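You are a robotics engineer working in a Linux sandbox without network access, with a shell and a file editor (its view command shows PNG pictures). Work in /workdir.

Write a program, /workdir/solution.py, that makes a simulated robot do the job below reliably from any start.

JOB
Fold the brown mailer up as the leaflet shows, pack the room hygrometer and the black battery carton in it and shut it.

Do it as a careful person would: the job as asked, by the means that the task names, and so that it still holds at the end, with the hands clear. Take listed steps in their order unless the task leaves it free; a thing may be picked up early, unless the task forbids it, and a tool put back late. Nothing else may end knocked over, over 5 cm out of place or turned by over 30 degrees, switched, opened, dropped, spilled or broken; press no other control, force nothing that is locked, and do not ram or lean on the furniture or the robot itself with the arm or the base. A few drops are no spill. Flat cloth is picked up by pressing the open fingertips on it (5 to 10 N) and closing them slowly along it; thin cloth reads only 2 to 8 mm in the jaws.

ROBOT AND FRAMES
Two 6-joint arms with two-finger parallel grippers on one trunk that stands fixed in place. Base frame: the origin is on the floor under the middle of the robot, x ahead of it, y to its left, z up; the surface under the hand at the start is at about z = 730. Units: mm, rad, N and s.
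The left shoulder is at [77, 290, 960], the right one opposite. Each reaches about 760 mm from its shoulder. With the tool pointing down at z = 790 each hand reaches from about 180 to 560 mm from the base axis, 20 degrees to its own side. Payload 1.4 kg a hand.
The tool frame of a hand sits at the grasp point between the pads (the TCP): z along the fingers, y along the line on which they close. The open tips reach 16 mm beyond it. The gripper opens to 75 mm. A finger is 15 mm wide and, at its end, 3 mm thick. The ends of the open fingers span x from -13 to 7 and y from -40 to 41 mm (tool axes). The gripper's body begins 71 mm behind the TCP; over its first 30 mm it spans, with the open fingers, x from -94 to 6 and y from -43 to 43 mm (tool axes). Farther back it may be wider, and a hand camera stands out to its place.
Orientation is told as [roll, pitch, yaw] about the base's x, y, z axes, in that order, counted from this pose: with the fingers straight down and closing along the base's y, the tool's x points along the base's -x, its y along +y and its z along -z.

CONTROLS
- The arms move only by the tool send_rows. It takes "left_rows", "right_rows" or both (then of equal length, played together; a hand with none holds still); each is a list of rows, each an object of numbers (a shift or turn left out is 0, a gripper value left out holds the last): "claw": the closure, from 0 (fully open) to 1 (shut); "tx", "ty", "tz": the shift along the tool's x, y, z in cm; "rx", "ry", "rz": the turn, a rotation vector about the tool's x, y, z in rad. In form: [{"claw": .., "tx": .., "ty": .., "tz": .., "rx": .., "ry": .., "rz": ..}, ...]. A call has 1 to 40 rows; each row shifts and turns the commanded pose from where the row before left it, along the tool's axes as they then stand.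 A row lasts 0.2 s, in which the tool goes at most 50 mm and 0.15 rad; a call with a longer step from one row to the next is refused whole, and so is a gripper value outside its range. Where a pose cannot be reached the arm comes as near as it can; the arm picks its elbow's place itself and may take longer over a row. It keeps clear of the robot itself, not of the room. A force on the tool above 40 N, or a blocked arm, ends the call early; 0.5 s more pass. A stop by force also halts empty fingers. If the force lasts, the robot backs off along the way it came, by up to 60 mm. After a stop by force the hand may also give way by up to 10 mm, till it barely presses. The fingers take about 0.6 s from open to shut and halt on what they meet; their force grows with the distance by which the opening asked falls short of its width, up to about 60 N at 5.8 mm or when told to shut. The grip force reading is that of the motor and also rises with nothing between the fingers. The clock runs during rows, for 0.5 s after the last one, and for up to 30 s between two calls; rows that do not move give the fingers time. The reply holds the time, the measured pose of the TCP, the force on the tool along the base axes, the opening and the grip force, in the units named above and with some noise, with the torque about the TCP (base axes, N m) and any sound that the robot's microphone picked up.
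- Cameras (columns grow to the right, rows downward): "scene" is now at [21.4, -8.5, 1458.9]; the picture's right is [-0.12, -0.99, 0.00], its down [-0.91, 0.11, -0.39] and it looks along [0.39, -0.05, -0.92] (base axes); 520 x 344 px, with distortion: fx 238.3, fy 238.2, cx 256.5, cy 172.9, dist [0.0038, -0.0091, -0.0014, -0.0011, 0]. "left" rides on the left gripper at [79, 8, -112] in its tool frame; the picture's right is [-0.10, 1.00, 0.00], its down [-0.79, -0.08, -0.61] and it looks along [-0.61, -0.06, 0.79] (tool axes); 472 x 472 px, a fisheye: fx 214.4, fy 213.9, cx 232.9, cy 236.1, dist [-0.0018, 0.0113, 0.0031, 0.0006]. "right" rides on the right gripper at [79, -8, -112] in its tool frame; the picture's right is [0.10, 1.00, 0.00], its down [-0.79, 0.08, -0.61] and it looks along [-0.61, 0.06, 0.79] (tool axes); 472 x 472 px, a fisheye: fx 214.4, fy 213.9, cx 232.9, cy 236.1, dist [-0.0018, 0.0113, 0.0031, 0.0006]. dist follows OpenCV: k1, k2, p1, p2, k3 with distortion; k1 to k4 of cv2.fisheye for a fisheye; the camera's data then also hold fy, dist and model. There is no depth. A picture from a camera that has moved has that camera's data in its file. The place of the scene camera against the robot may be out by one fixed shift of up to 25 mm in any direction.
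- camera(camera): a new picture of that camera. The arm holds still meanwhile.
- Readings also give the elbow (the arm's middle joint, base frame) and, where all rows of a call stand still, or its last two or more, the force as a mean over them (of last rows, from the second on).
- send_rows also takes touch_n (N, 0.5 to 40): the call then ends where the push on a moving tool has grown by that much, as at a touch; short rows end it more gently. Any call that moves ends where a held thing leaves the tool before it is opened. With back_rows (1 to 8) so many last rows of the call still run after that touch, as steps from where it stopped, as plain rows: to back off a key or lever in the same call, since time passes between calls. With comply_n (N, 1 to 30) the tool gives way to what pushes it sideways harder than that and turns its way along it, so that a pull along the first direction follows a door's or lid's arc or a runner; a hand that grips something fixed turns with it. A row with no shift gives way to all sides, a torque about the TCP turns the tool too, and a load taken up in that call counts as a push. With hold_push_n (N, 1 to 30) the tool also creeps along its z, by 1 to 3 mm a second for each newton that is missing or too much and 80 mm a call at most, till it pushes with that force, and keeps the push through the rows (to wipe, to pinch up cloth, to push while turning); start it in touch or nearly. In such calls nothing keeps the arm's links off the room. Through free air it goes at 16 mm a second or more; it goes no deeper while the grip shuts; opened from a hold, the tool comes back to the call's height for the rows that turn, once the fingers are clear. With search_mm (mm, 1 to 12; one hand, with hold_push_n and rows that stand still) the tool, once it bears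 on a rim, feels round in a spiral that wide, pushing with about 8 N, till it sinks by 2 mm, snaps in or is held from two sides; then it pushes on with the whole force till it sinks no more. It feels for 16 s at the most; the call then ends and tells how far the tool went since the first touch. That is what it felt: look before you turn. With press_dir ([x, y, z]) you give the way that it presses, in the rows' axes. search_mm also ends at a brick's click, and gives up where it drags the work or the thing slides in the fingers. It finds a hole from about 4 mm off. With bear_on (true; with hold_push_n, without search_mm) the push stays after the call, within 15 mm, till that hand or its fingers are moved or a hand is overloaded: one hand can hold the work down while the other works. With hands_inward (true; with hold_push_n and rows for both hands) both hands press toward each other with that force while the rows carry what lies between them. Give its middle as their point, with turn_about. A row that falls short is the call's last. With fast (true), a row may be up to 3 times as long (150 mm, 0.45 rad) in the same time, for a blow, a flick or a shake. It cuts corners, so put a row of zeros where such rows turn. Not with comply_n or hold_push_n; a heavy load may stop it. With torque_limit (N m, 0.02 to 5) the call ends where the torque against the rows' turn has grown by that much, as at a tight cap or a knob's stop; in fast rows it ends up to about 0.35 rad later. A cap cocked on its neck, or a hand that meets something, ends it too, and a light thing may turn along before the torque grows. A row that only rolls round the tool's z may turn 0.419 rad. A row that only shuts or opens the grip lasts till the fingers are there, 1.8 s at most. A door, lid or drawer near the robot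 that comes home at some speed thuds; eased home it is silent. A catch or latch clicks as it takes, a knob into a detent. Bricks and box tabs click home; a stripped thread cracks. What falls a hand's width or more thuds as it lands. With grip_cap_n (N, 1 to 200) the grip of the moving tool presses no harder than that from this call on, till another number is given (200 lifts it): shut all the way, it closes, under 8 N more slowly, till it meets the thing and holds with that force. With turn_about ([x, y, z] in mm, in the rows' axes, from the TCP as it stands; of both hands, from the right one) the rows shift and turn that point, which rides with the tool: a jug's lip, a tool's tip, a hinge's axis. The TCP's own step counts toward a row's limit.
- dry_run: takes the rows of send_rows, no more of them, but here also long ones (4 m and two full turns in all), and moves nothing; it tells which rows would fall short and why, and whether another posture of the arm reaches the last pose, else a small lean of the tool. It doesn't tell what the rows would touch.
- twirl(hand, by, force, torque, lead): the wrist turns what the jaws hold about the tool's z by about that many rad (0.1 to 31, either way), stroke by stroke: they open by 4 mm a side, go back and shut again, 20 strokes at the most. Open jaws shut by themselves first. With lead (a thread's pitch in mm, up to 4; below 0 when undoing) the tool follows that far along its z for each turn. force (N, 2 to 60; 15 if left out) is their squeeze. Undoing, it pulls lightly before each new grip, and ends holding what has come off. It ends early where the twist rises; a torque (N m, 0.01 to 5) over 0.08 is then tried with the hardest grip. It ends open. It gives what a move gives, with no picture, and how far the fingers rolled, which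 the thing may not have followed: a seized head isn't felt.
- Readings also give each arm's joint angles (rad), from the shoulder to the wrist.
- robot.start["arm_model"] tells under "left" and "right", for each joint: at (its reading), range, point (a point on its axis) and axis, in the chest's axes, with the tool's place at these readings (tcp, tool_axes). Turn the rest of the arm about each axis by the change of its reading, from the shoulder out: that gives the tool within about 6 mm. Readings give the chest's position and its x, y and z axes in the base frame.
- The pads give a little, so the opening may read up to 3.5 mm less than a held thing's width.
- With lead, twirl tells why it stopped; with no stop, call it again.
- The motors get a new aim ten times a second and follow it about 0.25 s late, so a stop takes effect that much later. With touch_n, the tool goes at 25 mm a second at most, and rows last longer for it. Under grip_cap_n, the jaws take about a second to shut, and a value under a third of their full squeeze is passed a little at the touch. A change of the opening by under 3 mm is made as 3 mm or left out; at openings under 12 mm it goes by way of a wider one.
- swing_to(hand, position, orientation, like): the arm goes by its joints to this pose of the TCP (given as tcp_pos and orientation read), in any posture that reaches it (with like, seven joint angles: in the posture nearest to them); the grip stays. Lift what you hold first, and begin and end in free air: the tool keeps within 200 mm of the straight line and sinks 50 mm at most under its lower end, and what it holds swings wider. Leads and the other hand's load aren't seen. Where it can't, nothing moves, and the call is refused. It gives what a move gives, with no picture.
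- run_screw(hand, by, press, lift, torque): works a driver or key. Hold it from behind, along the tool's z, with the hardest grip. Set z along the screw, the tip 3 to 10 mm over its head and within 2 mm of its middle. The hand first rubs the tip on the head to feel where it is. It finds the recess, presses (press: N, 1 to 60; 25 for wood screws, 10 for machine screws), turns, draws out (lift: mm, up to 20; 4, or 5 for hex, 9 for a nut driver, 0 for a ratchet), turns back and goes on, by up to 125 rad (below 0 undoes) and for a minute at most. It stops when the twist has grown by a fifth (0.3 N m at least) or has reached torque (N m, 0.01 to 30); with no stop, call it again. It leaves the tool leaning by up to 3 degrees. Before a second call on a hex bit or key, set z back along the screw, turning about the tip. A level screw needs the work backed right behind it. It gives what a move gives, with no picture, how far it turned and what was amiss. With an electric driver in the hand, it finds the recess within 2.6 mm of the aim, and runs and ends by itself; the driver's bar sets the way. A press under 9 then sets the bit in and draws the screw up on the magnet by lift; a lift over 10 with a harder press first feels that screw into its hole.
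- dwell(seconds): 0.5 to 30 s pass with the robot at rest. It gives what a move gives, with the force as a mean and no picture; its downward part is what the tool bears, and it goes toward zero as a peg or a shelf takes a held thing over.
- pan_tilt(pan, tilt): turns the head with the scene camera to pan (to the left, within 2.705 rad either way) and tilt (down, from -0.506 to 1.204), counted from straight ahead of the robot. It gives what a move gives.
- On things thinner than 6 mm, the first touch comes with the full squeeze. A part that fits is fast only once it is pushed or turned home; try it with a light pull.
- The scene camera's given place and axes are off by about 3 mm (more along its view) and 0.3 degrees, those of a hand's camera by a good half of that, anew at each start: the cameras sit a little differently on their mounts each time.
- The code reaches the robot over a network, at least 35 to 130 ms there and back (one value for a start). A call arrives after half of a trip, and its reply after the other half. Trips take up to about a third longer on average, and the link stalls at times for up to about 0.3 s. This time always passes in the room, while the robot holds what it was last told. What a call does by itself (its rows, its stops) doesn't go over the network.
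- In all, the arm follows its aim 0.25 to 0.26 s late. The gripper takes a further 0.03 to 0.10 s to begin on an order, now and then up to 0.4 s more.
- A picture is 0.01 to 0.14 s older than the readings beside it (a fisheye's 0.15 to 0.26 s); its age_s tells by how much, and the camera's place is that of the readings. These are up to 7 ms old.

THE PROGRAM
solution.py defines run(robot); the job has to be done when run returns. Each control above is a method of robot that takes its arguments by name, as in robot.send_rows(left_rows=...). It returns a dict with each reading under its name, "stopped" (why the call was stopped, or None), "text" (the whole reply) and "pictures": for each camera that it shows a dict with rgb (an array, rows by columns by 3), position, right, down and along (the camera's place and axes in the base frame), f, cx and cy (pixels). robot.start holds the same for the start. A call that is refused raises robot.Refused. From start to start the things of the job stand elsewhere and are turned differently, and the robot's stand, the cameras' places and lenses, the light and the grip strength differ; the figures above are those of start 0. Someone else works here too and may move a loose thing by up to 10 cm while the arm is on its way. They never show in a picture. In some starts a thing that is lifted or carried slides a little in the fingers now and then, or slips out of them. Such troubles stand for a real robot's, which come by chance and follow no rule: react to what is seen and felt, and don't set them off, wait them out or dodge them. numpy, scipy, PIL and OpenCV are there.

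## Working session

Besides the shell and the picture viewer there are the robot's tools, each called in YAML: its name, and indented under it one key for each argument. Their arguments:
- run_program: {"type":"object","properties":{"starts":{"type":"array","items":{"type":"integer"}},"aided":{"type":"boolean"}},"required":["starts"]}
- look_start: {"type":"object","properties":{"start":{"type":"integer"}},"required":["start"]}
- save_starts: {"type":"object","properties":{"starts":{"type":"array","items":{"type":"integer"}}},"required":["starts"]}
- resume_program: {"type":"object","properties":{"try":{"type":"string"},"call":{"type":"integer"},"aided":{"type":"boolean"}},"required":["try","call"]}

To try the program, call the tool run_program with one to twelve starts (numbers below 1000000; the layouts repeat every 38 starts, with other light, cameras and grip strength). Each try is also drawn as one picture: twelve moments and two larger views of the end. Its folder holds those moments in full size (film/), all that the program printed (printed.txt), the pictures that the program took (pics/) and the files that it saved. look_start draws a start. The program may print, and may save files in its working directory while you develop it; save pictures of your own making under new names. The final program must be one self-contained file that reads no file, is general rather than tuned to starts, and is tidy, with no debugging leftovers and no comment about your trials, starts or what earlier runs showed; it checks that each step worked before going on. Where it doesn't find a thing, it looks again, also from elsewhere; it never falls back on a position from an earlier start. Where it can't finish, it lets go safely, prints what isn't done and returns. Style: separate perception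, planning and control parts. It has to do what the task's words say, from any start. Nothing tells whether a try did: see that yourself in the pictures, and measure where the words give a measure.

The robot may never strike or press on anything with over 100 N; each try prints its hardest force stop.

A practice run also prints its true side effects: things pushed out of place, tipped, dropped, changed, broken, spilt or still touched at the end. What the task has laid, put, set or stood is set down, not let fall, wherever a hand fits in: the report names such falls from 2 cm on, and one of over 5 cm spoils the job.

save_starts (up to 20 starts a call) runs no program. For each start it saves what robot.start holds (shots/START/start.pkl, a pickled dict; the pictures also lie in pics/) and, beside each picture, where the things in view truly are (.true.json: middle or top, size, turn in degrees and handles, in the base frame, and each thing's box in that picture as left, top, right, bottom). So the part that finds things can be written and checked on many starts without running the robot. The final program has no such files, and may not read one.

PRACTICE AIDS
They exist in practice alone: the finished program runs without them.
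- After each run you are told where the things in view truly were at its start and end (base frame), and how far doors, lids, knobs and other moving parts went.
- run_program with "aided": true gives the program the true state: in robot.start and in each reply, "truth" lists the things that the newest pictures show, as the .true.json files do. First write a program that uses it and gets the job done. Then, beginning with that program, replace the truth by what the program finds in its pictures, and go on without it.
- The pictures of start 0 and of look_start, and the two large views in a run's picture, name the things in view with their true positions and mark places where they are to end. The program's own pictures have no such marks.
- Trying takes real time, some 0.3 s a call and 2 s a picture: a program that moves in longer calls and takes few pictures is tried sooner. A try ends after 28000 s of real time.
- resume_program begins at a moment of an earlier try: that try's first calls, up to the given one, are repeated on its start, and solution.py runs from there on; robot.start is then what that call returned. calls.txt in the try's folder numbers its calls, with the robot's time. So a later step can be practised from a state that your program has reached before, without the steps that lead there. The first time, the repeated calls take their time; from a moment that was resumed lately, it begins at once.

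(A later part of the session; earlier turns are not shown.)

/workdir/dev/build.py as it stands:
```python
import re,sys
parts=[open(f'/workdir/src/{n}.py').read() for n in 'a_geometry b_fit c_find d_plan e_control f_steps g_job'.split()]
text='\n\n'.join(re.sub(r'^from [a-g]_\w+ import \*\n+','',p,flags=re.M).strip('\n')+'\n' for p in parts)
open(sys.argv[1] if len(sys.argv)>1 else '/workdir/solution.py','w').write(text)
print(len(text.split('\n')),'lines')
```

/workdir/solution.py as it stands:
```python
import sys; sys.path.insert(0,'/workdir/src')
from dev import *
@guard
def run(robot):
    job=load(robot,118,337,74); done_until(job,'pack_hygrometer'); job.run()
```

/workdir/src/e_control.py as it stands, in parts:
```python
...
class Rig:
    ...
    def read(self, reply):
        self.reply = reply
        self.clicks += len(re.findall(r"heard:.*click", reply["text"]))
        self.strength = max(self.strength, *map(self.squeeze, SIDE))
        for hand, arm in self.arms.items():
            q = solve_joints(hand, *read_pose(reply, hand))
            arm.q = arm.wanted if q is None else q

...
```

```bash
cd /workdir && cat src/d_plan.py
```

```text
from c_find import *

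# ============================================================================================
# Planning: hand poses in the box frame, and where on the table the box should lie
# ============================================================================================

OPEN = 75.0
UPRIGHT = 88.0
PINCH_U, FRONT_LEVER = 84.0, 50.0
TIP = vec(1, 0, 16)
NO_FORCE = np.zeros(3)
TRUNK_X, TRUNK_Z = 156.0, (798.0, 857.0)
HAND_BALLS = np.array([(x, side * y, z, radius) for side in (-1, 1) for x, y, z, radius in (
    (0, 37, 1, 18), (0, 46, -27, 17), (-29, 36, -30, 25), (-87, 54, -63, 18), (-56, 43, -57, 29), (0, 52, -58, 21),
    (-81, 33, -94, 12))] + [(96, 2, -122, 14), (93, 20, -102, 4), (84, 2, -137, 11), (94, 20, -126, 12),
                            (-44, 0, -141, 36), (-44, 0, -175, 34)], float)


class Key:
    """A keyframe: the tool's point `tip` at p with these axes, pushing with `force`, the jaws at `gap`.
    What is left out stays. The way there is straight, or by the joints with swing."""

    def __init__(self, p=None, axes=None, force=None, gap=None, tip=None, rows=None, pace=20, swing=False):
        self.p, self.axes, self.force, self.gap, self.tip = p, axes, force, gap, tip
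        self.rows, self.pace, self.swing = rows, pace, swing


def hover(p, axes, tip=TIP):
    """A pose in free air with the jaws open."""
    return Key(p, axes, NO_FORCE, OPEN, tip, swing=True)


def at(hand, u, v, z):
    """A point on this hand's side of the box."""
    return vec(-SIDE[hand] * u, v, z)


def sided(hand, yaw, out=0.0, lean_v=0.0):
    """Like tool, mirrored for the left hand; out leans the hand away from the middle of the box."""
    return tool(-SIDE[hand] * yaw, SIDE[hand] * out, lean_v)


def finger(axes, gap, toward, x=5):
    """The end of the finger that lies toward a direction, as a point of the tool."""
    return vec(x, np.sign(axes[:, 1] @ toward) * gap / 2, 16)


def turned(p, axes, pivot, rotation, force=None):
    return Key(pivot + rotation @ (p - pivot), rotation @ axes, force)


def push_on(name, folds, angle, u, v):
    """The point behind a panel at this fold angle where a fingertip pushes it, and the push's way."""
    folds = {**folds, name: angle}
    return on_panel(name, folds, u, v, -4.5), panel_frames(folds)[0][INDEX[name]][:, 2]


def front_point(u, height, angle, off=0.0):
    return on_panel("F", {"F": angle}, u, -HALF_WIDTH - height, off)


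def pinch_axes(hand, lean, out=30):
    """The jaws across the front wall's free edge, leaning toward the lid."""
    return about(-X, lean) @ sided(hand, 90, out)


def front_grip(hand, v=-HALF_WIDTH, z=28):
    return Key(at(hand, 72, v, z), sided(hand, 90, 28), tip=TIP)


def pin_key(hand):
    return Key(at(hand, 90, 92, CARD), sided(hand, 90, 20), tip=TIP)


def front_push_key(hand, angle, force=0.0):
    """The near fingertip of the open jaws behind the front wall, at the end pushing mostly down."""
    axes, way = sided(hand, 90, 26), about(-X, angle + 12) @ UP
    return Key(front_point(-68 * SIDE[hand], FRONT_LEVER, angle, -CARD / 2), axes, force * way, OPEN, finger(axes, OPEN, -Y, 6), rows=3)


def front_ear_key(hand, folds, angle, force=0.0, height=22):
    p, way = push_on(hand[0] + "fe", folds, angle, *at(hand, EAR_U + 45, -HALF_WIDTH - height, 0)[:2])
    return Key(p, sided(hand, np.interp(angle, (0, 180), (-55, 90)), 22), force * way, tip=TIP)


def back_ear_key(hand, folds, angle, force=0.0):
    p, way = push_on(hand[0] + "be", folds, angle, *at(hand, EAR_U + 40, HALF_WIDTH + 25, 0)[:2])
    return Key(p, sided(hand, 0, np.interp(angle, (90, 170), (48, 25)), np.interp(angle, (60, 150), (18, 0))), force * way, tip=TIP)


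def back_ear_grip(hand, folds, lean):
    p = on_panel(hand[0] + "be", folds, *at(hand, EAR_U + 42, HALF_WIDTH + 24, 0)[:2])
    return Key(p, sided(hand, 0, -3, lean), tip=vec(-2, 0, 6))


def side_view(hand):
    """A pose from which the hand's camera looks along the front and the back wall."""
    return hover(at(hand, 160, -20, 120), sided(hand, 90, 28))


def wall_grip(hand, v=-8.0, z=14.0):
    return Key(at(hand, 104.5, v, z), sided(hand, 0, 0, 21), tip=TIP)


def side_wall(hand, *angles):
    """The three creases of a side wall at these angles."""
    return dict(zip((hand[0] + part for part in "oti"), angles))


def rolled_folds(hand, angle):
    """A side wall when its inner wall has turned by this angle."""
    outer, top = np.interp(angle, (0, 50, 104), (0, 36, 90)), np.interp(angle, (0, 50, 104, 195, 270), (0, 7, 7, 95, 90))
    return side_wall(hand, outer, top, angle - outer - top)


def roll_key(hand, angle):
    """The inner finger rolls the side wall over the ears; in the end the outer finger backs it."""
    folds, name = rolled_folds(hand, angle), hand[0] + "i"
    p, way = on_panel(name, folds, *at(hand, 226, -8, 0)[:2], -1.4), panel_frames(folds)[0][INDEX[name]][:, 2]
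    gap, out = np.interp(angle, (50, 110, 150), (0, 64, OPEN)), 45
    if angle >= 170:
        span = at(hand, 110, -8, 18) - p
        gap, out = min(OPEN, norm(span)), deg(np.arctan2(-span[2], abs(span[0]))) * np.interp(angle, (235, 265), (1, 0))
    force = np.interp(angle, (0, 100, 125, 180, 240), (1, 2, 4, 5, 0))
    return Key(p, sided(hand, 0, out, 21), force * way, gap, vec(0, -SIDE[hand] * gap / 2, 16), rows=3)


def prop_key(hand, angle, force=0.0):
    """The outer finger behind the outer wall; the inner finger is high over a wall that is partly rolled."""
    p, way = push_on(hand[0] + "o", {}, angle, *at(hand, HALF_LENGTH + 50, -8, 0)[:2])
    return Key(p + 3 * way, sided(hand, 0, 60, 15), force * way, OPEN, vec(0, SIDE[hand] * OPEN / 2, 16), rows=3)


def curl_key(hand, angle):
    """The outer finger keeps the outer wall upright while the inner finger turns the inner wall to this angle."""
    outer = at(hand, 109, -8, np.interp(angle, (180, 260), (44, 22)))
    span = outer - at(hand, 105 + 40 * np.cos(rad(angle)), -8, 70 + 40 * np.sin(rad(angle)))
    gap, out = norm(span), deg(np.arctan2(-span[2], abs(span[0]))) * np.interp(angle, (235, 265), (1, 0))
    force = at(hand, -4, 0, np.interp(angle, (180, 210), (0, -2)))
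    return Key(outer, sided(hand, 0, out, 21), force, gap, vec(0, SIDE[hand] * gap / 2, 16), rows=3)


def set_down_key(hand, out, z, length=70):
    """The hand over the place in the box for an item of this length."""
    return Key(at(hand, 76 - length / 2, -7, z), sided(hand, 90, out, 6), tip=TIP)


def lid_grip(hand, folds):
    return Key(on_panel("L", folds, *at(hand, 62, 241, 0)[:2]), sided(hand, 90, 45), tip=TIP)


def wing_key(hand, folds, angle, force=0.0):
    name, spot = hand[0] + "w", at(hand, WING_U + 42, 214, 0)[:2]
    p, way = push_on(name, folds, angle, *spot)[0], push_on(name, folds, angle - 10, *spot)[1]
    axes = sided(hand, np.interp(angle, (0, 60, 170), (70, 60, 0)), np.interp(angle, (0, 90, 170), (45, 40, 15)),
                 np.interp(angle, (60, 160), (0, 48)))
    return Key(p, axes, force * way, tip=TIP)


def wing_angle(hand, folds, p):
    """The angle of a wing that a fingertip at p backs."""
    turns, shifts = panel_frames(folds)
    u, _, inward = turns[INDEX["L"]].T @ (p - shifts[INDEX["L"]])
    return wrapped(deg(np.arctan2(inward, -SIDE[hand] * u - WING_U)) - 90) + 96


def wing_grip(hand, folds):
    """The jaws on the low rim of a folded wing, where they are clear of the tuck flap."""
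    name = hand[0] + "w"
    return Key(on_panel(name, {**folds, name: 90}, *at(hand, WING_U + 32, 172, 0)[:2]), sided(hand, 0, 0, 70), tip=TIP)


def wing_hover(hand, folds, aside=0):
    key = wing_grip(hand, folds)
    return hover(key.p - 44 * key.axes[:, 2] + at(hand, aside, 0, 12), key.axes)


def tuck_point(lid, tuck, u, out, off=-CARD / 2):
    """A point on the tuck flap, so far out from its crease; the lid's angle counts from upright."""
    return on_panel("T", {"B": 90, "L": lid, "T": tuck}, u, HALF_WIDTH + WALL + LID + out, off)


def crease_key(hand, lid, tuck, gap=0.0):
    """The tuck flap in the jaws, turned about its crease."""
    p = tuck_point(lid, tuck, -60 * SIDE[hand], 30, 0)
    return Key(p, about(X, lid + tuck) @ sided(hand, 90, 48), gap=gap, tip=vec(5, 0, 16))


def wedge_key(hand, lid, tuck, lean, slack=0.0, force=0.0):
    """One fingertip on the tuck flap; the other is `slack` behind the lid."""
    upright, p = sided(hand, 90, np.interp(lid, (20, 70), (45, 25))), tuck_point(lid, tuck, 0, 40)
    across, behind = about(X, lean) @ Y, about(X, lid) @ Y
    gap = min(OPEN, (tuck_point(lid, 0, 0, 0) - p) @ behind / (across @ behind) + slack)
    return Key(p, about(X, lean) @ upright, -force * UP, gap, finger(upright, gap, -Y), rows=2)


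def over_lid(hand):
    """One fingertip high over the nearly shut lid."""
    axes = about(X, 8) @ sided(hand, 90, 25)
    return hover(vec(0, -22, 150), axes, finger(axes, OPEN, UP))


def outline_points(names, step=15):
    """Points along the outlines of these panels as they lie flat."""
    outlines = [np.array(PANELS[name][1], float) for name in names]
    return np.concatenate([np.linspace(a, b, int(norm(b - a) / step) + 2)
                           for outline in outlines for a, b in zip(outline, np.roll(outline, 1, 0))])


BLANK = outline_points(NAMES)
SIDE_WALLS = outline_points(["base", "lo", "li", "ro", "ri"])
BOX_AND_WINGS = np.r_[outline_points(["base"]), [(-152, HALF_WIDTH), (152, HALF_WIDTH)]]


def hand_balls(hand, tcp, axes):
    return tcp + HAND_BALLS[:, :3] @ (axes * vec(1, SIDE[hand], 1)).T, HAND_BALLS[:, 3]


def trunk_gap(hand, tcp, axes):
    """How much nearer to the trunk the robot would let its hand come, and the way away from it."""
    centres, radii = hand_balls(hand, tcp, axes)
    away = (centres - np.clip(centres, (0, 0, TRUNK_Z[0]), (TRUNK_X, 0, TRUNK_Z[1]))) * vec(1, 0, 1)
    depth = np.minimum(TRUNK_X - centres[:, 0], TRUNK_Z[1] - centres[:, 2]) * ~away.any(1)
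    gaps = norm(away, axis=1) - depth - radii
    return gaps.min(), unit(away[gaps.argmin()] + 1e-3 * X)


def ease(belief, place, hand, key):
    """How far a pose is from the arm's limits and from the trunk, in mm, with the box at this place."""
    box = about(UP, place[2])
    axes = box @ key.axes
    tcp = vec(*place[:2], TABLE_Z) + box @ key.p - axes @ key.tip
    q = solve_joints(hand, tcp, axes)
    q = None if q is None else belief.joints_for(hand, tcp, axes, q)
    if q is None:
        return -100.0
    told = q if key.force is None else q + bend(hand, q, box @ key.force, key.tip)
    gaps = [trunk_gap(hand, *chain(hand, joints)[:2])[0] for joints in (q, told)]
    return min(200 * joint_margin(q, belief.limits(hand)), gaps[0], gaps[1] + 10)


class Needs:
    """What a step asks of the box's place: poses within easy reach, room around the footprint
    and the wrists, and the table under the points that are pressed on."""

    def __init__(self, poses, footprint, pressed, room=20.0, skew=45):
        self.poses, self.footprint, self.pressed, self.room = poses, footprint, np.array(pressed, float), room
        self.yaws = range(-90 - skew, -89 + skew, 5)
        self.wrists = np.array([(key.p - key.axes @ (key.tip + WRIST))[:2] for _, key in poses])

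    def table_cost(self, table, place, least_room=-np.inf):
        room = max(table.room(placed(self.footprint, place)).min(), least_room)
        overhang = table.edge + 12 - placed(self.pressed, place)[:, 0].min()
        crowding = 115 - table.room(placed(self.wrists, place), tall=True).min()
        return 12 * max(0, 1 - room / self.room) + 1.5 * max(0, 4 - room) + 2 * max(0, overhang) + max(0, crowding)

    def reach_cost(self, belief, place):
        least = min(ease(belief, place, hand, key) for hand, key in self.poses)
        return 0.6 * max(0, 30 - least) + 3 * max(0, 10 - least)

    def cost_here(self, table, belief):
        """The flat blank fits where it lies already, however tightly."""
        least_room = 12 if self.footprint is BLANK else -np.inf
        askew = max(0, abs(wrapped(belief.place[2] + 90)) - 45)
        return self.table_cost(table, belief.place, least_room) + self.reach_cost(belief, belief.place) + askew

    def best_place(self, table, belief):
        """The cost and the place (x, y, yaw) of the best choice; near and square places are preferred."""
        here, choices = belief.place, []
        for place in (vec(x, y, yaw) for x in range(280, 450, 10) for y in range(-140, 141, 20) for yaw in self.yaws):
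            effort = 0.02 * norm(place[:2] - here[:2]) + 0.04 * abs(wrapped(place[2] - here[2])) + 0.1 * abs(place[2] + 90)
            choices.append((effort + self.table_cost(table, place), place))
        best = np.inf, here
        for cost, place in sorted(choices, key=lambda choice: choice[0]):
            if cost >= best[0]:
                break
            best = min(best, (cost + self.reach_cost(belief, place), place), key=lambda choice: choice[0])
        return best


def strokes_toward(table, here, goal, most):
    """The cheapest ends for one drag that turns the blank by so many degrees at most, with their costs."""
    spin = wrapped(goal[2] - here[2])
    share = min(1, most / max(abs(spin), 1))
    end = here + share * vec(*(goal - here)[:2], spin)

    def cost(shift):
        rooms = [table.room(placed(BLANK, here + t * (end + shift - here))).min() for t in (0.25, 0.5, 0.75, 1)]
        return 0.05 * norm(shift) + sum(max(0, 15 - room) for room in rooms) + (share < 1) * (4 + 0.15 * (45 - most))

    shifts = [vec(x, y, 0) for x in range(-60, 61, 20) for y in range(-80, 81, 20)] if share < 1 else [np.zeros(3)]
    return sorted(((cost(shift), end + shift) for shift in shifts), key=lambda stroke: stroke[0])[:8]


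class Nook:
    """A corner in the flat blank's rim: a fingertip's spot on the table, the way in, and the degrees
    by which a push may stray from that way."""

    def __init__(self, u, v, way, stray):
        self.spot, self.way, self.stray = vec(u, v, 0), unit(vec(*way, 0)), stray

    def miss(self, other):
        return max(0, deg(np.arccos(self.way @ unit(other.spot - self.spot))) - self.stray + 10)


NOOKS = [nook for s in (-1, 1) for nook in (
    Nook(174 * s, -70, (-s, 1), 45), Nook(174 * s, 70, (-s, -1), 45), Nook(128 * s, 137, (-s, -0.35), 70),
    Nook(101 * s, 258, (-s, -0.7), 35))]


def drag_grips(belief, table, end):
    """For each hand a nook and its axes, so that the two can take the blank between them to the end place.
    Fingers that point away from the robot would dig in as they go."""
    places = belief.place, end
    halfway = about(UP, -places[0][2] - wrapped(end[2] - places[0][2]) / 2)
    square, shift = about(UP, -90) @ halfway, halfway @ vec(*(end - belief.place)[:2], 0)

    def option(hand, nook):
        spots, choices = np.array([placed(nook.spot[:2] - 10 * nook.way[:2], place) for place in places]), []
        for lean in (-10, -2, 6, 14):
            axes = square @ sided(hand, 45, 4, lean)
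            least = min(ease(belief, place, hand, Key(nook.spot + z * UP, axes, tip=TIP)) for place in places for z in (0, 70))
            merit = min(least, table.room(spots).min(), spots[:, 0].min() - table.edge, 30) - 0.5 * (lean + 10)
            choices.append((merit, nook, axes, spots))
        return max(choices, key=lambda choice: choice[0])

    def merit(left, right):
        apart = (left[3] - right[3])[:, 1].min() - 190
        pulling = np.clip(-(left[1].way + right[1].way) @ shift, 0, 15)
        return min(left[0], right[0], apart / 2) - 0.5 * max(left[1].miss(right[1]), right[1].miss(left[1])) - pulling

    nooks = [nook for nook in NOOKS if nook.spot[1] > 0 or belief.folds["F"] < 15]
    lefts, rights = ([option(hand, nook) for nook in nooks] for hand in SIDE)
    pair = max(((left, right) for left in lefts for right in rights if left[1] is not right[1]), key=lambda pair: merit(*pair))
    return merit(*pair), {hand: choice[1:3] for hand, choice in zip(SIDE, pair)}


def next_drag(belief, table, goal):
    """The grips and the end place of the next drag toward a goal: a long one if the hands are at ease in it."""
    strokes = [stroke for most in (45, 30, 15) for stroke in strokes_toward(table, belief.place, goal, most)]
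    best = np.inf, None, None
    for cost, end in sorted(strokes, key=lambda stroke: stroke[0]):
        if cost < best[0]:
            merit, grips = drag_grips(belief, table, end)
            best = min(best, (cost + 0.5 * max(0, 20 - merit), grips, end), key=lambda choice: choice[0])
    return best[1:]


def slide_keys(belief, place, p, axes, push=NO_FORCE, friction=0.0):
    """Takes a hand along with the box to a place, keeping up its push and overcoming its friction."""
    shift, spin = belief.axes.T @ vec(*(place - belief.place)[:2], 0), wrapped(place[2] - belief.place[2])
    shares = np.linspace(0, 1, int(max(norm(shift) / 10, abs(spin) / 3)) + 2)
    turns = [about(UP, spin * share) for share in shares]
    path = [rotation @ p + shift * share for rotation, share in zip(turns, shares)]
    return [Key(b, rotation @ axes, rotation @ push + friction * unit(b - a), rows=1)
            for rotation, a, b in zip(turns[1:], path, path[1:])]


BASE_CORNERS = [(u, v) for u in (-HALF_LENGTH, HALF_LENGTH) for v in (-HALF_WIDTH, HALF_WIDTH)]
EARS_IN = dict(lfe=90, rfe=90, lbe=90, rbe=90)


def pinch_needs(hand):
    start, end = pinch_axes(hand, -4), pinch_axes(hand, 36)
    poses = [Key(at(hand, PINCH_U, -140, z), start, -force * UP, tip=finger(start, OPEN, -Y, 6)) for z, force in ((0, 22), (30, 0))]
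    poses += [Key(front_point(PINCH_U * -SIDE[hand], 51, 130), end, tip=TIP), front_grip(hand, -92, 60)]
    return Needs([(hand, key) for key in poses], BLANK, [at(hand, PINCH_U, -144, 0)[:2]])


def ear_needs(hand):
    poses = [(OTHER[hand], front_grip(OTHER[hand], -76, 60)), (hand, front_ear_key(hand, {"F": 90}, -24)),
             (hand, hover(at(hand, 198, HALF_WIDTH + 25, 20), back_ear_key(hand, {}, 25).axes)), (hand, back_ear_key(hand, {}, 168))]
    return Needs(poses, BLANK, BASE_CORNERS)


def raise_needs():
    poses = []
    for hand in SIDE:
        grip = back_ear_grip(hand, EARS_IN, 4)
        raised = turned(grip.p, grip.axes, HALF_WIDTH * Y, about(X, 42))
        poses += [(hand, grip), (hand, Key(raised.p, raised.axes, tip=grip.tip))]
    return Needs(poses, BLANK, BASE_CORNERS)


def roll_needs():
    poses = [(hand, key) for hand in SIDE for key in (wall_grip(hand), *(roll_key(hand, a) for a in (20, 120, 200)))]
    return Needs(poses, np.r_[SIDE_WALLS, [(-90, 220), (90, 220)]], BASE_CORNERS, skew=10)


def shut_needs():
    folds = {"B": 90}
    poses = [(hand, key) for hand in SIDE for key in (
        wall_grip(hand), set_down_key(hand, 10, 100), lid_grip(hand, folds), wing_key(hand, folds, -25), wing_key(hand, folds, 170))]
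    poses += [("left", wing_hover("left", folds)), ("right", crease_key("right", 2, 76)),
              ("right", wedge_key("right", 0, 30, 0, OPEN)), ("right", wedge_key("right", 75, 120, 49))]
    return Needs(poses, BOX_AND_WINGS, BASE_CORNERS, room=80.0, skew=10)


def grasp_axes(hand, yaw, out):
    return about(UP, yaw + 90 * SIDE[hand]) @ sided(hand, 90, out)


def grasp_choice(belief, hand, item, spot):
    """For an item at spot (u, v, yaw): the tool's turn against it, its outward lean and the width gripped."""
    choices = []
    for spin in (0, 90, 180, 270):
        width = item.size[spin % 180 // 90]
        for out in (10, 0, 20, 30) if width < OPEN - 12 else ():
            axes = grasp_axes(hand, spot[2] + spin, out)
            keys = [Key(vec(*spot[:2], z), axes, tip=TIP) for z in (0, 70)]
            least = min(ease(belief, belief.place, hand, key) for key in keys)
            centres, radii = hand_balls(hand, keys[0].p - axes @ TIP, axes)
            room = (norm(centres[:, None, :2] - BOX_AND_WINGS[-2:], axis=2) - radii[:, None]).min()
            choices.append((min(least, 40) + min(room, 25) - 0.4 * abs(out - 10) - 0.8 * width, spin, out, width))
    return max(choices)[1:]


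def lies_inside(item, spot):
    """Whether an item at spot (u, v, yaw) lies in the box, clear of where the wings and the tuck flap go."""
    return bool((np.abs(item.corners(spot) - vec(0, 6)) < vec(92, 64)).all())
```

```bash
cd /workdir && cat src/e_control.py
```

```text
from d_plan import *

# ============================================================================================
# Control: keyframes in the box frame, played on soft joints
# ============================================================================================

PARKED = {hand: vec(270, 480 * side, 970) for hand, side in SIDE.items()}


class Trouble(Exception):
    """A step did not go as planned."""


def joint_play(points):
    """The dead band of each joint; the shoulder's grows with the lever of the arm's weight."""
    return vec(0.003, 0.003 + norm((points[4] - points[1])[:2]) / 22000, 0.012, 0.011, 0.010, 0.010)


class Arm:
    """What one arm has been told. Its command leads the wanted joint angles by the bend that the
    wanted force causes and by the friction's dead band, and it keeps off the trunk."""

    def __init__(self, hand, reply):
        self.hand, self.gap, self.tip = hand, OPEN, TIP
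        self.restart(*read_pose(reply, hand))

    def restart(self, p, axes):
        self.command = p, axes
        self.q = self.wanted = self.loaded = solve_joints(self.hand, p, axes)
        self.drift, self.bias, self.force = np.zeros(6), np.zeros(6), NO_FORCE

    def lead(self, q, force, tip):
        loaded, play = q + self.bias + bend(self.hand, q, force, tip), joint_play(chain(self.hand, q)[2])
        self.drift = np.clip(self.drift + (loaded - self.loaded) / 0.002, -1, 1)
        self.wanted, self.loaded, self.force, self.tip = q, loaded, force, tip
        p, axes = chain(self.hand, np.clip(loaded + self.drift * play, JOINT_LOW + 0.01, JOINT_HIGH - 0.01))[:2]
        for _ in range(3):
            gap, away = trunk_gap(self.hand, p, axes)
            p = p + away * max(0, 3 - gap)
        return p, axes

    def rows_needed(self, p, axes):
        return max(norm(p - self.command[0]) / 49, norm(rotvec_of(self.command[1].T @ axes)) / 0.147)

    def rows_to(self, p, axes, gap, count):
        start, start_axes = self.command
        spin, rows = rotvec_of(start_axes.T @ axes) / count, []
        for k in range(count):
            shift = (start_axes @ turn(spin * k)).T @ (p - start) / count / 10
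            rows.append(dict(zip(("tx", "ty", "tz", "rx", "ry", "rz", "claw"), map(float, [*shift, *spin, np.clip(1 - gap / OPEN, 0, 1)]))))
        self.command, self.gap = (p, axes), gap
        return rows


class Rig:
    """The robot, with what is believed about it and about the box."""

    def __init__(self, robot):
        self.robot, self.reply, self.belief = robot, robot.start, Belief()
        self.arms = {hand: Arm(hand, robot.start) for hand in SIDE}
        self.clicks, self.strength, self.overview, self.first_seen = 0, 0.0, None, None
        self.laden, self.last_seen = None, {}

    def in_box(self, hand, q, tip):
        p, axes = self.belief.true_pose(hand, q)
        return self.belief.axes.T @ (p + axes @ tip - self.belief.origin), self.belief.axes.T @ axes

    def where(self, hand, tip=None):
        arm = self.arms[hand]
        return self.in_box(hand, arm.q, arm.tip if tip is None else tip)

    def aim(self, hand, tip=None):
        arm = self.arms[hand]
        return self.in_box(hand, arm.wanted, arm.tip if tip is None else tip)

    def gap(self, hand):
        return self.reply[hand + "_finger_gap"]

    def height(self, hand):
        return self.reply[hand + "_tcp_pos"][2]

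    def squeeze(self, hand):
        return self.reply[hand + "_finger_force"]

    def force(self, hand):
        """The force that the hand has been told to push with."""
        return self.belief.axes.T @ self.arms[hand].force

    def push(self, hand):
        """The force with which the hand is measured to press down."""
        return self.reply[hand + "_force"][2]

    def torque(self, hand):
        return self.belief.axes.T @ self.reply[hand + "_wrist_torque"]

    def joints(self, hand, p, axes, tip=TIP):
        axes = self.belief.axes @ axes
        return self.belief.joints_for(hand, self.belief.origin + self.belief.axes @ p - axes @ tip, axes,
                                      self.arms[hand].wanted)

    def joints_near(self, hand, p, axes, tip, q):
        """Joint angles within the limits and off the trunk that bring the tip to p, with the tool a little tilted."""
        def miss(q):
            there, turned_axes = self.in_box(hand, q, tip)
            crowding = max(0, 5 - trunk_gap(hand, *chain(hand, q)[:2])[0])
            return np.r_[there - p, 30 * rotvec_of(axes.T @ turned_axes), crowding]

        low, high = self.belief.limits(hand) + vec(0.02, -0.02)[:, None]
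        best = least_squares(miss, np.clip(q, low, high), bounds=(low, high), max_nfev=25)
        if norm(best.fun[:3]) > 4 or norm(best.fun[3:6]) > 30 * rad(20):
            raise Trouble(f"the {hand} hand cannot reach far enough")
        return best.x

    def reaches(self, hand, key, margin=0.04):
        tip = self.arms[hand].tip if key.tip is None else key.tip
        return bool(joint_margin(self.joints(hand, key.p, key.axes, tip), self.belief.limits(hand)) > margin)

    def plan(self, hand, keys):
        """One state of the arm for each row: joints, force, tip and gap."""
        arm, states = self.arms[hand], []
        q, force, tip, gap = arm.wanted, arm.force, arm.tip, arm.gap

        def reach(p, axes):
            joints = self.joints(hand, p, axes, tip)
            if joint_margin(joints, self.belief.limits(hand)) > 0.02 and trunk_gap(hand, *chain(hand, joints)[:2])[0] > 0:
                return joints
            return self.joints_near(hand, p, axes, tip, q if joints is None else joints)

        for key in keys:
            tip = tip if key.tip is None else vec(*key.tip)
            p, axes = self.in_box(hand, q, tip)
            shift = np.zeros(3) if key.p is None else vec(*key.p) - p
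            spin = np.zeros(3) if key.axes is None else rotvec_of(axes.T @ key.axes)
            push = np.zeros(3) if key.force is None else self.belief.axes @ vec(*key.force) - force
            widen = 0 if key.gap is None else key.gap - gap
            stride = reach(p + shift, axes @ turn(spin)) - q
            count = key.rows or int(np.ceil(max(0.1, norm(shift) / (35 if key.swing else key.pace), norm(spin) / 0.12,
                                                norm(push) / 5, np.abs(stride).max() / 0.12)))
            for t in np.arange(1, count + 1) / count:
                joints = q + stride * t if key.swing else reach(p + shift * t, axes @ turn(spin * t))
                states.append((joints, force + push * t, tip, gap + widen * t))
            q, force, gap = q + stride, force + push, gap + widen
        return states

    def play(self, keys, rest=1, carrying=False, **options):
        """Plays keyframes for one or both hands, then rests for some rows. Card that slides in the
        jaws ends a call early, and so does a jolt. Unless something is being carried, the rest is then
        played on; after a stop by force only once, and only if the hands are still on their way."""
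        plans = {hand: self.plan(hand, keys[hand]) for hand in keys}
        swinging = [hand for hand in keys if any(key.swing for key in keys[hand])]
        for hand in swinging:
            self.arms[hand].bias, self.belief.residue[hand] = np.zeros(6), np.zeros(6)
        k, length, least, jolts = 0, max(map(len, plans.values())) + rest, 1, int(not swinging)
        while k < length:
            rows, played = {hand: [] for hand in plans}, []
            while k < length and len(played) < 32:
                states = {hand: plan[min(k, len(plan) - 1)] for hand, plan in plans.items()}
                goals = {hand: self.arms[hand].lead(*states[hand][:3]) for hand in plans}
                count = int(np.ceil(max(least, *(self.arms[hand].rows_needed(*goals[hand]) for hand in plans))))
                for hand in plans:
                    rows[hand] += self.arms[hand].rows_to(*goals[hand], states[hand][3], count)
                k, least = k + 1, 1
                played += [k] * count
            stop = self.send(rows, options)
            if not stop:
                continue
            for hand, arm in self.arms.items():
                if hand in keys or self.reply["stopped"]:
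                    arm.command = read_pose(self.reply, hand)
            row = re.search(r"row (\d+)", stop)
            k = min(played[min(int(row[1]), len(played)) - 1] if row else k, length - 1)
            astray = max(norm(chain(hand, plan[min(k, len(plan) - 1)][0])[0] - self.arms[hand].command[0])
                         for hand, plan in plans.items())
            slid = "left the tool" in stop
            if carrying or not (slid or row and jolts and astray < 20):
                for hand in keys:
                    self.arms[hand].restart(*read_pose(self.reply, hand))
                raise Trouble(stop)
            least, jolts, options = 4, jolts - (not slid), {}
            plans = {hand: plans.get(hand) or self.plan(hand, [Key()]) for hand in SIDE}

    def send(self, rows, options):
        """Returns why the rows were cut short, if they were."""
        self.read(self.robot.send_rows(**{hand + "_rows": rows[hand] for hand in rows}, **options))
        return self.reply["stopped"] or ("a pose was out of reach" if "out of reach" in self.reply["text"] else None)

    def read(self, reply):
        self.reply = reply
        self.clicks += len(re.findall(r"heard:.*click", reply["text"]))
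        self.strength = max(self.strength, *map(self.squeeze, SIDE))
        for hand, arm in self.arms.items():
            q = solve_joints(hand, *read_pose(reply, hand))
            arm.q = arm.wanted if q is None else q

    def move(self, hand, *keys, **options):
        self.play({hand: keys}, **options)

    def trim(self, hand, *keys, **options):
        """Moves on from rest in free air, making up for what the arm now lags."""
        arm = self.arms[hand]
        arm.bias = arm.bias + 0.7 * np.clip(arm.wanted - arm.q, -0.02, 0.02)
        self.move(hand, *(keys or [Key()]), **options)

    def follow(self, hand, key, **options):
        """Like trim, under load: it also makes up for what the load bends the arm."""
        arm = self.arms[hand]
        arm.bias = np.clip(arm.bias + 0.8 * (arm.wanted - arm.q), -0.16, 0.16)
        self.move(hand, key, **options)

    def park(self, *hands):
        """Swings hands out to the sides, where they hide nothing and are in nobody's way."""
        box, keys = self.belief.axes, {}
        for hand in hands:
            p, axes = self.aim(hand, TIP)
            aside = Key(at(hand, 250, min(p[1], -10), max(p[2], 110)), axes, tip=TIP)
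            keys[hand] = [hover(box.T @ (PARKED[hand] - self.belief.origin), box.T @ TOOL_DOWN)]
            if self.belief.folds["B"] > 30 and abs(p[0]) < 250 and self.reaches(hand, aside):
                keys[hand].insert(0, aside)
        self.play(keys)

    def home(self, hand):
        """Parks a hand by the robot's own swing, which also tells where its command stands."""
        self.read(self.robot.swing_to(hand=hand, position=PARKED[hand].tolist(), orientation=[0, 0, 0]))
        self.arms[hand].restart(*(read_pose(self.reply, hand) if self.reply["stopped"] else (PARKED[hand], TOOL_DOWN)))

    def picture(self, name):
        return self.robot.camera(camera=name)["pictures"][name]

    def view(self, name, picture):
        if name not in SIDE:
            return View(picture)
        tcp, axes = read_pose(self.reply, name)
        mount = self.belief.mount
        if mount[name] is None and self.gap(name) > OPEN - 0.6:
            mount[name] = mount_offset(picture, tcp, axes)
        return View(picture, tcp, 0.0 if mount[name] is None else axes @ mount[name])

    def look(self, name, guesses=({},), picture=None, places=None):
        """Updates the belief from a picture, trying each guess at the folds and at the box's place."""
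        view = self.view(name, picture or self.picture(name))
        q = self.arms[name].q if name in SIDE else None
        noise = 0.3 if q is None else 1 + norm(self.arms[name].force) / 10
        return self.belief.update(name, view, q, noise, guesses, places or [self.belief.place])

    def see(self, hand, guesses=({},)):
        """Looks with a hand's camera; where the box is not as believed, searches ever farther."""
        picture = self.picture(hand)
        fit = self.look(hand, guesses, picture)
        if not fit:
            self.belief.disturb(12, 4)
            fit = self.look(hand, guesses, picture)
        if not fit:
            afar = self.search(guesses)
            fit = self.look(hand, guesses, picture) or afar
        return fit

    def search(self, guesses=({},)):
        """Finds the box again with the scene camera."""
        picture, here = self.picture("scene"), self.belief.place
        self.belief.disturb(20, 7)
        around = [here + vec(x, y, yaw) for x in range(-100, 101, 50) for y in range(-100, 101, 50) for yaw in (-15, 0, 15)]
        fit = self.look("scene", guesses, picture) or self.look("scene", guesses[:1], picture, around)
        if not fit:
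            raise Trouble("the mailer was not found")
        return fit

    def approach(self, hand, key, *before, guesses=({},)):
        """Swings to a pose in free air and looks from there; follows the box if it has been moved."""
        for _ in range(3):
            self.move(hand, *before, key)
            self.see(hand, guesses)
            if norm(self.where(hand)[0] - key.p) < 20:
                return
            before = ()

    def top_view(self, name, picture, corner, cell, shape):
        if name in SIDE:
            view, error = self.view(name, picture), self.belief.arm_error(name, self.arms[name].q)
        else:
            view, error = View(picture), self.belief.mean[self.belief.ERROR[name]]
        return TopView(view.placed(vec(0, 0, 0, *error)), view.rgb, corner, cell, shape)

    def table(self):
        return Table(self.top_view("scene", self.overview, *WHOLE_TABLE), *self.first_seen)
```

```bash
cd /workdir && python3 dev/build.py && python3 - <<'E'
import ast,re,collections
src=open('solution.py').read();t=ast.parse(src)
names=set()
for n in ast.walk(t):
    if isinstance(n,(ast.FunctionDef,ast.ClassDef)): names.add(n.name)
for n in t.body:
    if isinstance(n,ast.Assign):
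        for x in ast.walk(n.targets[0]):
            if isinstance(x,ast.Name): names.add(x.id)
    if isinstance(n,(ast.Import,ast.ImportFrom)):
        for a in n.names: names.add(a.asname or a.name)
for k in sorted(names):
    if len(re.findall(r'\b'+k+r'\b',src))<2: print('unused',k)
# unused args / locals
for f in ast.walk(t):
    if isinstance(f,ast.FunctionDef):
        loads={x.id for x in ast.walk(f) if isinstance(x,ast.Name) and isinstance(x.ctx,ast.Load)}
        stores={x.id for x in ast.walk(f) if isinstance(x,ast.Name) and isinstance(x.ctx,ast.Store)}|{a.arg for a in f.args.args}
        for k in stores-loads-{'_','self'}: print('unused local',f.name,k)
print(max(len(l) for l in src.split('\n')), sum(len(l)>130 for l in src.split('\n')))
print([l for l in src.split('\n') if '#' in l and not l.startswith('# ===')])
print(re.findall(r'open\(|truth|pickle',src))
E
python3 -m pyflakes solution.py 2>&1 | head
```

```text
2342 lines
140 10
['# Geometry: rotations, the arms, the mailer', '# Perception: cameras, fitting the folded blank to a picture, the belief', '# Perception: finding the blank, the items and the free table in a view from above', '# Planning: hand poses in the box frame, and where on the table the box should lie', '# Control: keyframes in the box frame, played on soft joints', '# Control: the single moves of the job', '# The job: its stages, their checks and the way back from trouble']
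[]
python3.13: No module named pyflakes
```

```bash
cd /workdir && cp solution.py sol_122.py && md5sum solution.py
```

```text
cb68bc27f55a0decfb980160b3ed923b  solution.py
```

run_program:
  starts: [1026,1029,1032,1035,1038,1041,1044,1047,1050,1053,1056,1059]

```text
start 1026: the program ran to its end; ended at 676 s after 357 calls; force stops 0; side effects: none; picture: runs/122_start1026/film.png
truly, at the start (base frame, mm): brown mailer middle [339.0, -16.0, 731.0], turned -112.0 degrees; room hygrometer middle [310.0, 317.0, 740.0], turned 104.0 degrees; brown mailer inside top [343.0, -17.0, 733.0], turned -112.0 degrees; black battery carton middle [350.0, -377.0, 738.0], turned -1.0 degrees; brown mailer left wall top middle [404.0, 147.0, 731.0], turned to 0.0 degrees (shut 90.0, open 0.0); brown mailer left outer wall middle [391.0, 114.0, 731.0], turned to 0.0 degrees (shut 90.0, open 0.0); brown mailer left front ear middle [300.0, 146.0, 731.0], turned to -0.0 degrees (shut 90.0, open 0.0); brown mailer left inner wall middle [417.0, 179.0, 731.0], turned to 0.0 degrees (shut 90.0, open 0.0); brown mailer left back ear middle [479.0, 73.0, 731.0], turned to 0.0 degrees (shut 90.0, open 0.0); brown mailer front wall middle [249.0, 21.0, 731.0], turned to 0.0 degrees (shut 90.0, open 0.0); brown mailer back wall middle [430.0, -52.0, 731.0], turned to -0.0 degrees (shut 90.0, open 0.0); blue plug middle [374.0, -500.0, 736.0], turned 0.0 degrees; brown mailer left lid wing middle [566.0, 23.0, 731.0], turned to 0.0 degrees (shut 90.0, open 0.0); red plug middle [413.0, -528.0, 736.0], turned 0.0 degrees; yellow plug middle [452.0, -500.0, 736.0], turned 0.0 degrees; thumb nut middle [468.0, 420.0, 737.0], turned -90.0 degrees
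truly, at the end (base frame, mm): brown mailer middle [363.0, 20.0, 731.0], turned -94.0 degrees; room hygrometer middle [356.0, 59.0, 743.0], turned 0.0 degrees; black battery carton middle [349.0, -25.0, 741.0], turned 174.0 degrees; blue plug middle [374.0, -500.0, 736.0], turned 0.0 degrees; spacer middle [384.0, 550.0, 743.0], turned -90.0 degrees; shield roof middle [395.0, 448.0, 738.0], turned -90.0 degrees; red plug middle [413.0, -528.0, 736.0], turned 0.0 degrees; spacer middle [428.0, 550.0, 743.0], turned -90.0 degrees; yellow plug middle [452.0, -500.0, 736.0], turned 0.0 degrees; thumb nut middle [468.0, 480.0, 737.0], turned -90.0 degrees; right peg strip middle [450.0, 550.0, 736.0], turned -90.0 degrees; thumb nut middle [468.0, 420.0, 737.0], turned -90.0 degrees; spacer middle [472.0, 550.0, 743.0], turned -90.0 degrees; shield base middle [415.0, 660.0, 787.0], turned -90.0 degrees; green plug middle [491.0, -530.0, 735.0], turned 0.0 degrees; spacer middle [516.0, 550.0, 743.0], turned -90.0 degrees
truly, parts that move: brown mailer left wall top turns from 90 (shut) to 0 (open) degrees: 0 at the start, 0 to 98.6 on the way, 82.4 at the end; brown mailer left outer wall turns from 90 (shut) to 0 (open) degrees: 0 at the start, 0 to 90.4 on the way, 89.6 at the end; brown mailer left front ear turns from 90 (shut) to 0 (open) degrees: -0 at the start, -24.1 to 167.3 on the way, 89.6 at the end; brown mailer left inner wall turns from 90 (shut) to 0 (open) degrees: 0 at the start, 0 to 108.4 on the way, 96.8 at the end; brown mailer left back ear turns from 90 (shut) to 0 (open) degrees: 0 at the start, 0 to 167.7 on the way, 89.6 at the end; brown mailer front wall turns from 90 (shut) to 0 (open) degrees: 0 at the start, 0 to 147.3 on the way,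 89.2 at the end; brown mailer back wall turns from 90 (shut) to 0 (open) degrees: -0 at the start, -0 to 91.2 on the way, 91 at the end; brown mailer left lid wing turns from 90 (shut) to 0 (open) degrees: 0 at the start, 0 to 172 on the way, 89.6 at the end
The mailer is folded, packed and shut.

start 1029: the program ran to its end; ended at 716 s after 365 calls; force stops 0; side effects: none; picture: runs/122_start1029/film.png
truly, at the start (base frame, mm): brown mailer middle [384.0, 139.0, 731.0], turned -97.0 degrees; room hygrometer middle [361.0, 440.0, 740.0], turned 38.0 degrees; brown mailer inside top [388.0, 139.0, 733.0], turned -97.0 degrees; black battery carton middle [409.0, -230.0, 738.0], turned 93.0 degrees; brown mailer right front ear middle [272.0, 17.0, 731.0], turned to -0.0 degrees (shut 90.0, open 0.0); brown mailer right inner wall middle [359.0, -68.0, 731.0], turned to 0.0 degrees (shut 90.0, open 0.0); brown mailer right wall top middle [363.0, -34.0, 731.0], turned to 0.0 degrees (shut 90.0, open 0.0); brown mailer right outer wall middle [367.0, 0.0, 731.0], turned to 0.0 degrees (shut 90.0, open 0.0); brown mailer left front ear middle [304.0, 285.0, 731.0], turned to -0.0 degrees (shut 90.0, open 0.0); brown mailer left outer wall middle [401.0, 278.0, 731.0], turned to 0.0 degrees (shut 90.0, open 0.0); brown mailer left wall top middle [405.0, 313.0, 731.0], turned to 0.0 degrees (shut 90.0, open 0.0); brown mailer right back ear middle [464.0, -6.0, 731.0], turned to 0.0 degrees (shut 90.0, open 0.0); brown mailer left inner wall middle [410.0, 347.0, 731.0], turned to 0.0 degrees (shut 90.0, open 0.0); brown mailer front wall middle [287.0, 151.0, 731.0], turned to 0.0 degrees (shut 90.0, open 0.0); brown mailer left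 back ear middle [497.0, 262.0, 731.0], turned to 0.0 degrees (shut 90.0, open 0.0); brown mailer back wall middle [482.0, 128.0, 731.0], turned to -0.0 degrees (shut 90.0, open 0.0)
truly, at the end (base frame, mm): brown mailer middle [387.0, 60.0, 731.0], turned -93.0 degrees; blue plug middle [474.0, -400.0, 736.0], turned 0.0 degrees; shield roof middle [495.0, 548.0, 738.0], turned -90.0 degrees; red plug middle [513.0, -428.0, 736.0], turned 0.0 degrees; spacer middle [484.0, 650.0, 743.0], turned -90.0 degrees; yellow plug middle [552.0, -400.0, 736.0], turned 0.0 degrees; brown mailer left wall top middle [392.0, 165.0, 795.0], turned to 82.6 degrees (shut 90.0, open 0.0); thumb nut middle [568.0, 520.0, 737.0], turned -90.0 degrees; spacer middle [528.0, 650.0, 743.0], turned -90.0 degrees; brown mailer left front ear middle [355.0, 167.0, 762.0], turned to 89.6 degrees (shut 90.0, open 0.0); thumb nut middle [568.0, 580.0, 737.0], turned -90.0 degrees; brown mailer left outer wall middle [393.0, 168.0, 763.0], turned to 89.6 degrees (shut 90.0, open 0.0); brown mailer left inner wall middle [392.0, 161.0, 764.0], turned to 96.7 degrees (shut 90.0, open 0.0); brown mailer left lid wing middle [392.0, 157.0, 769.0], turned to 90.8 degrees (shut 90.0, open 0.0); green plug middle [591.0, -430.0, 735.0], turned 0.0 degrees; right peg strip middle [550.0, 650.0, 736.0], turned -90.0 degrees
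truly, parts that move: brown mailer right front ear turns from 90 (shut) to 0 (open) degrees: -0 at the start, -33.2 to 171.6 on the way, 89.6 at the end; brown mailer right inner wall turns from 90 (shut) to 0 (open) degrees: 0 at the start, 0 to 107.4 on the way, 98.4 at the end; brown mailer right wall top turns from 90 (shut) to 0 (open) degrees: 0 at the start, -0.1 to 99.1 on the way, 80.9 at the end; brown mailer right outer wall turns from 90 (shut) to 0 (open) degrees: 0 at the start, -0.2 to 90.4 on the way, 89.6 at the end; brown mailer left front ear turns from 90 (shut) to 0 (open) degrees: -0 at the start, -33.2 to 171.6 on the way, 89.6 at the end; brown mailer left outer wall turns from 90 (shut) to 0 (open) degrees: 0 at the start, -0.3 to 90.4 on the way, 89.6 at the end; brown mailer left wall top turns from 90 (shut) to 0 (open) degrees: 0 at the start, 0 to 99.6 on the way, 82.6 at the end; brown mailer right back ear turns from 90 (shut) to 0 (open) degrees: 0 at the start, 0 to 167.2 on the way, 89.6 at the end
The mailer is folded, packed and shut.

start 1032: the program ran to its end; ended at 719 s after 375 calls; force stops 0; side effects: none; picture: runs/122_start1032/film.png
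truly, at the start (base frame, mm): brown mailer middle [414.0, 12.0, 731.0], turned -60.0 degrees; room hygrometer middle [458.0, 406.0, 740.0], turned 98.0 degrees; brown mailer inside top [418.0, 14.0, 733.0], turned -60.0 degrees; black battery carton middle [421.0, -272.0, 738.0], turned -153.0 degrees; brown mailer front wall middle [329.0, -36.0, 731.0], turned to 0.0 degrees (shut 90.0, open 0.0); brown mailer right front ear middle [397.0, -153.0, 731.0], turned to -0.0 degrees (shut 90.0, open 0.0); brown mailer right outer wall middle [483.0, -109.0, 731.0], turned to 0.0 degrees (shut 90.0, open 0.0); brown mailer right wall top middle [500.0, -140.0, 731.0], turned to 0.0 degrees (shut 90.0, open 0.0); brown mailer left front ear middle [263.0, 82.0, 731.0], turned to -0.0 degrees (shut 90.0, open 0.0); brown mailer right inner wall middle [517.0, -170.0, 731.0], turned to 0.0 degrees (shut 90.0, open 0.0); brown mailer left outer wall middle [345.0, 134.0, 731.0], turned to 0.0 degrees (shut 90.0, open 0.0); brown mailer back wall middle [500.0, 61.0, 731.0], turned to -0.0 degrees (shut 90.0, open 0.0); brown mailer right back ear middle [565.0, -57.0, 731.0], turned to 0.0 degrees (shut 90.0, open 0.0); brown mailer left wall top middle [328.0, 164.0, 731.0], turned to 0.0 degrees (shut 90.0, open 0.0); brown mailer left inner wall middle [311.0, 194.0, 731.0], turned to 0.0 degrees (shut 90.0, open 0.0); brown mailer left back ear middle [432.0, 177.0, 731.0], turned to 0.0 degrees (shut 90.0, open 0.0)
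truly, at the end (base frame, mm): brown mailer middle [409.0, 36.0, 731.0], turned -93.0 degrees; black battery carton middle [397.0, -12.0, 741.0], turned -2.0 degrees; blue plug middle [474.0, -400.0, 736.0], turned 0.0 degrees; shield roof middle [495.0, 548.0, 738.0], turned -90.0 degrees; red plug middle [513.0, -428.0, 736.0], turned 0.0 degrees; spacer middle [484.0, 650.0, 743.0], turned -90.0 degrees; yellow plug middle [552.0, -400.0, 736.0], turned 0.0 degrees; thumb nut middle [568.0, 520.0, 737.0], turned -90.0 degrees; spacer middle [528.0, 650.0, 743.0], turned -90.0 degrees; thumb nut middle [568.0, 580.0, 737.0], turned -90.0 degrees; green plug middle [591.0, -430.0, 735.0], turned 0.0 degrees; brown mailer left wall top middle [414.0, 141.0, 795.0], turned to 81.3 degrees (shut 90.0, open 0.0); right peg strip middle [550.0, 650.0, 736.0], turned -90.0 degrees; brown mailer left front ear middle [377.0, 143.0, 762.0], turned to 89.6 degrees (shut 90.0, open 0.0); spacer middle [572.0, 650.0, 743.0], turned -90.0 degrees; brown mailer left outer wall middle [414.0, 144.0, 763.0], turned to 89.6 degrees (shut 90.0, open 0.0)
truly, parts that move: brown mailer front wall turns from 90 (shut) to 0 (open) degrees: 0 at the start, 0 to 146.7 on the way, 89.2 at the end; brown mailer right front ear turns from 90 (shut) to 0 (open) degrees: -0 at the start, -22.8 to 171.9 on the way, 89.6 at the end; brown mailer right outer wall turns from 90 (shut) to 0 (open) degrees: 0 at the start, 0 to 90.4 on the way, 89.6 at the end; brown mailer right wall top turns from 90 (shut) to 0 (open) degrees: 0 at the start, 0 to 98.4 on the way, 80.7 at the end; brown mailer left front ear turns from 90 (shut) to 0 (open) degrees: -0 at the start, -22.8 to 172 on the way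, 89.6 at the end; brown mailer right inner wall turns from 90 (shut) to 0 (open) degrees: 0 at the start, 0 to 108.9 on the way, 98.6 at the end; brown mailer left outer wall turns from 90 (shut) to 0 (open) degrees: 0 at the start, 0 to 90.4 on the way, 89.6 at the end; brown mailer back wall turns from 90 (shut) to 0 (open) degrees: -0 at the start, -0.1 to 91.2 on the way, 91 at the end
The mailer is folded, packed and shut.

start 1035: the program ran to its end; ended at 735 s after 388 calls; force stops 0; side effects: none; picture: runs/122_start1035/film.png
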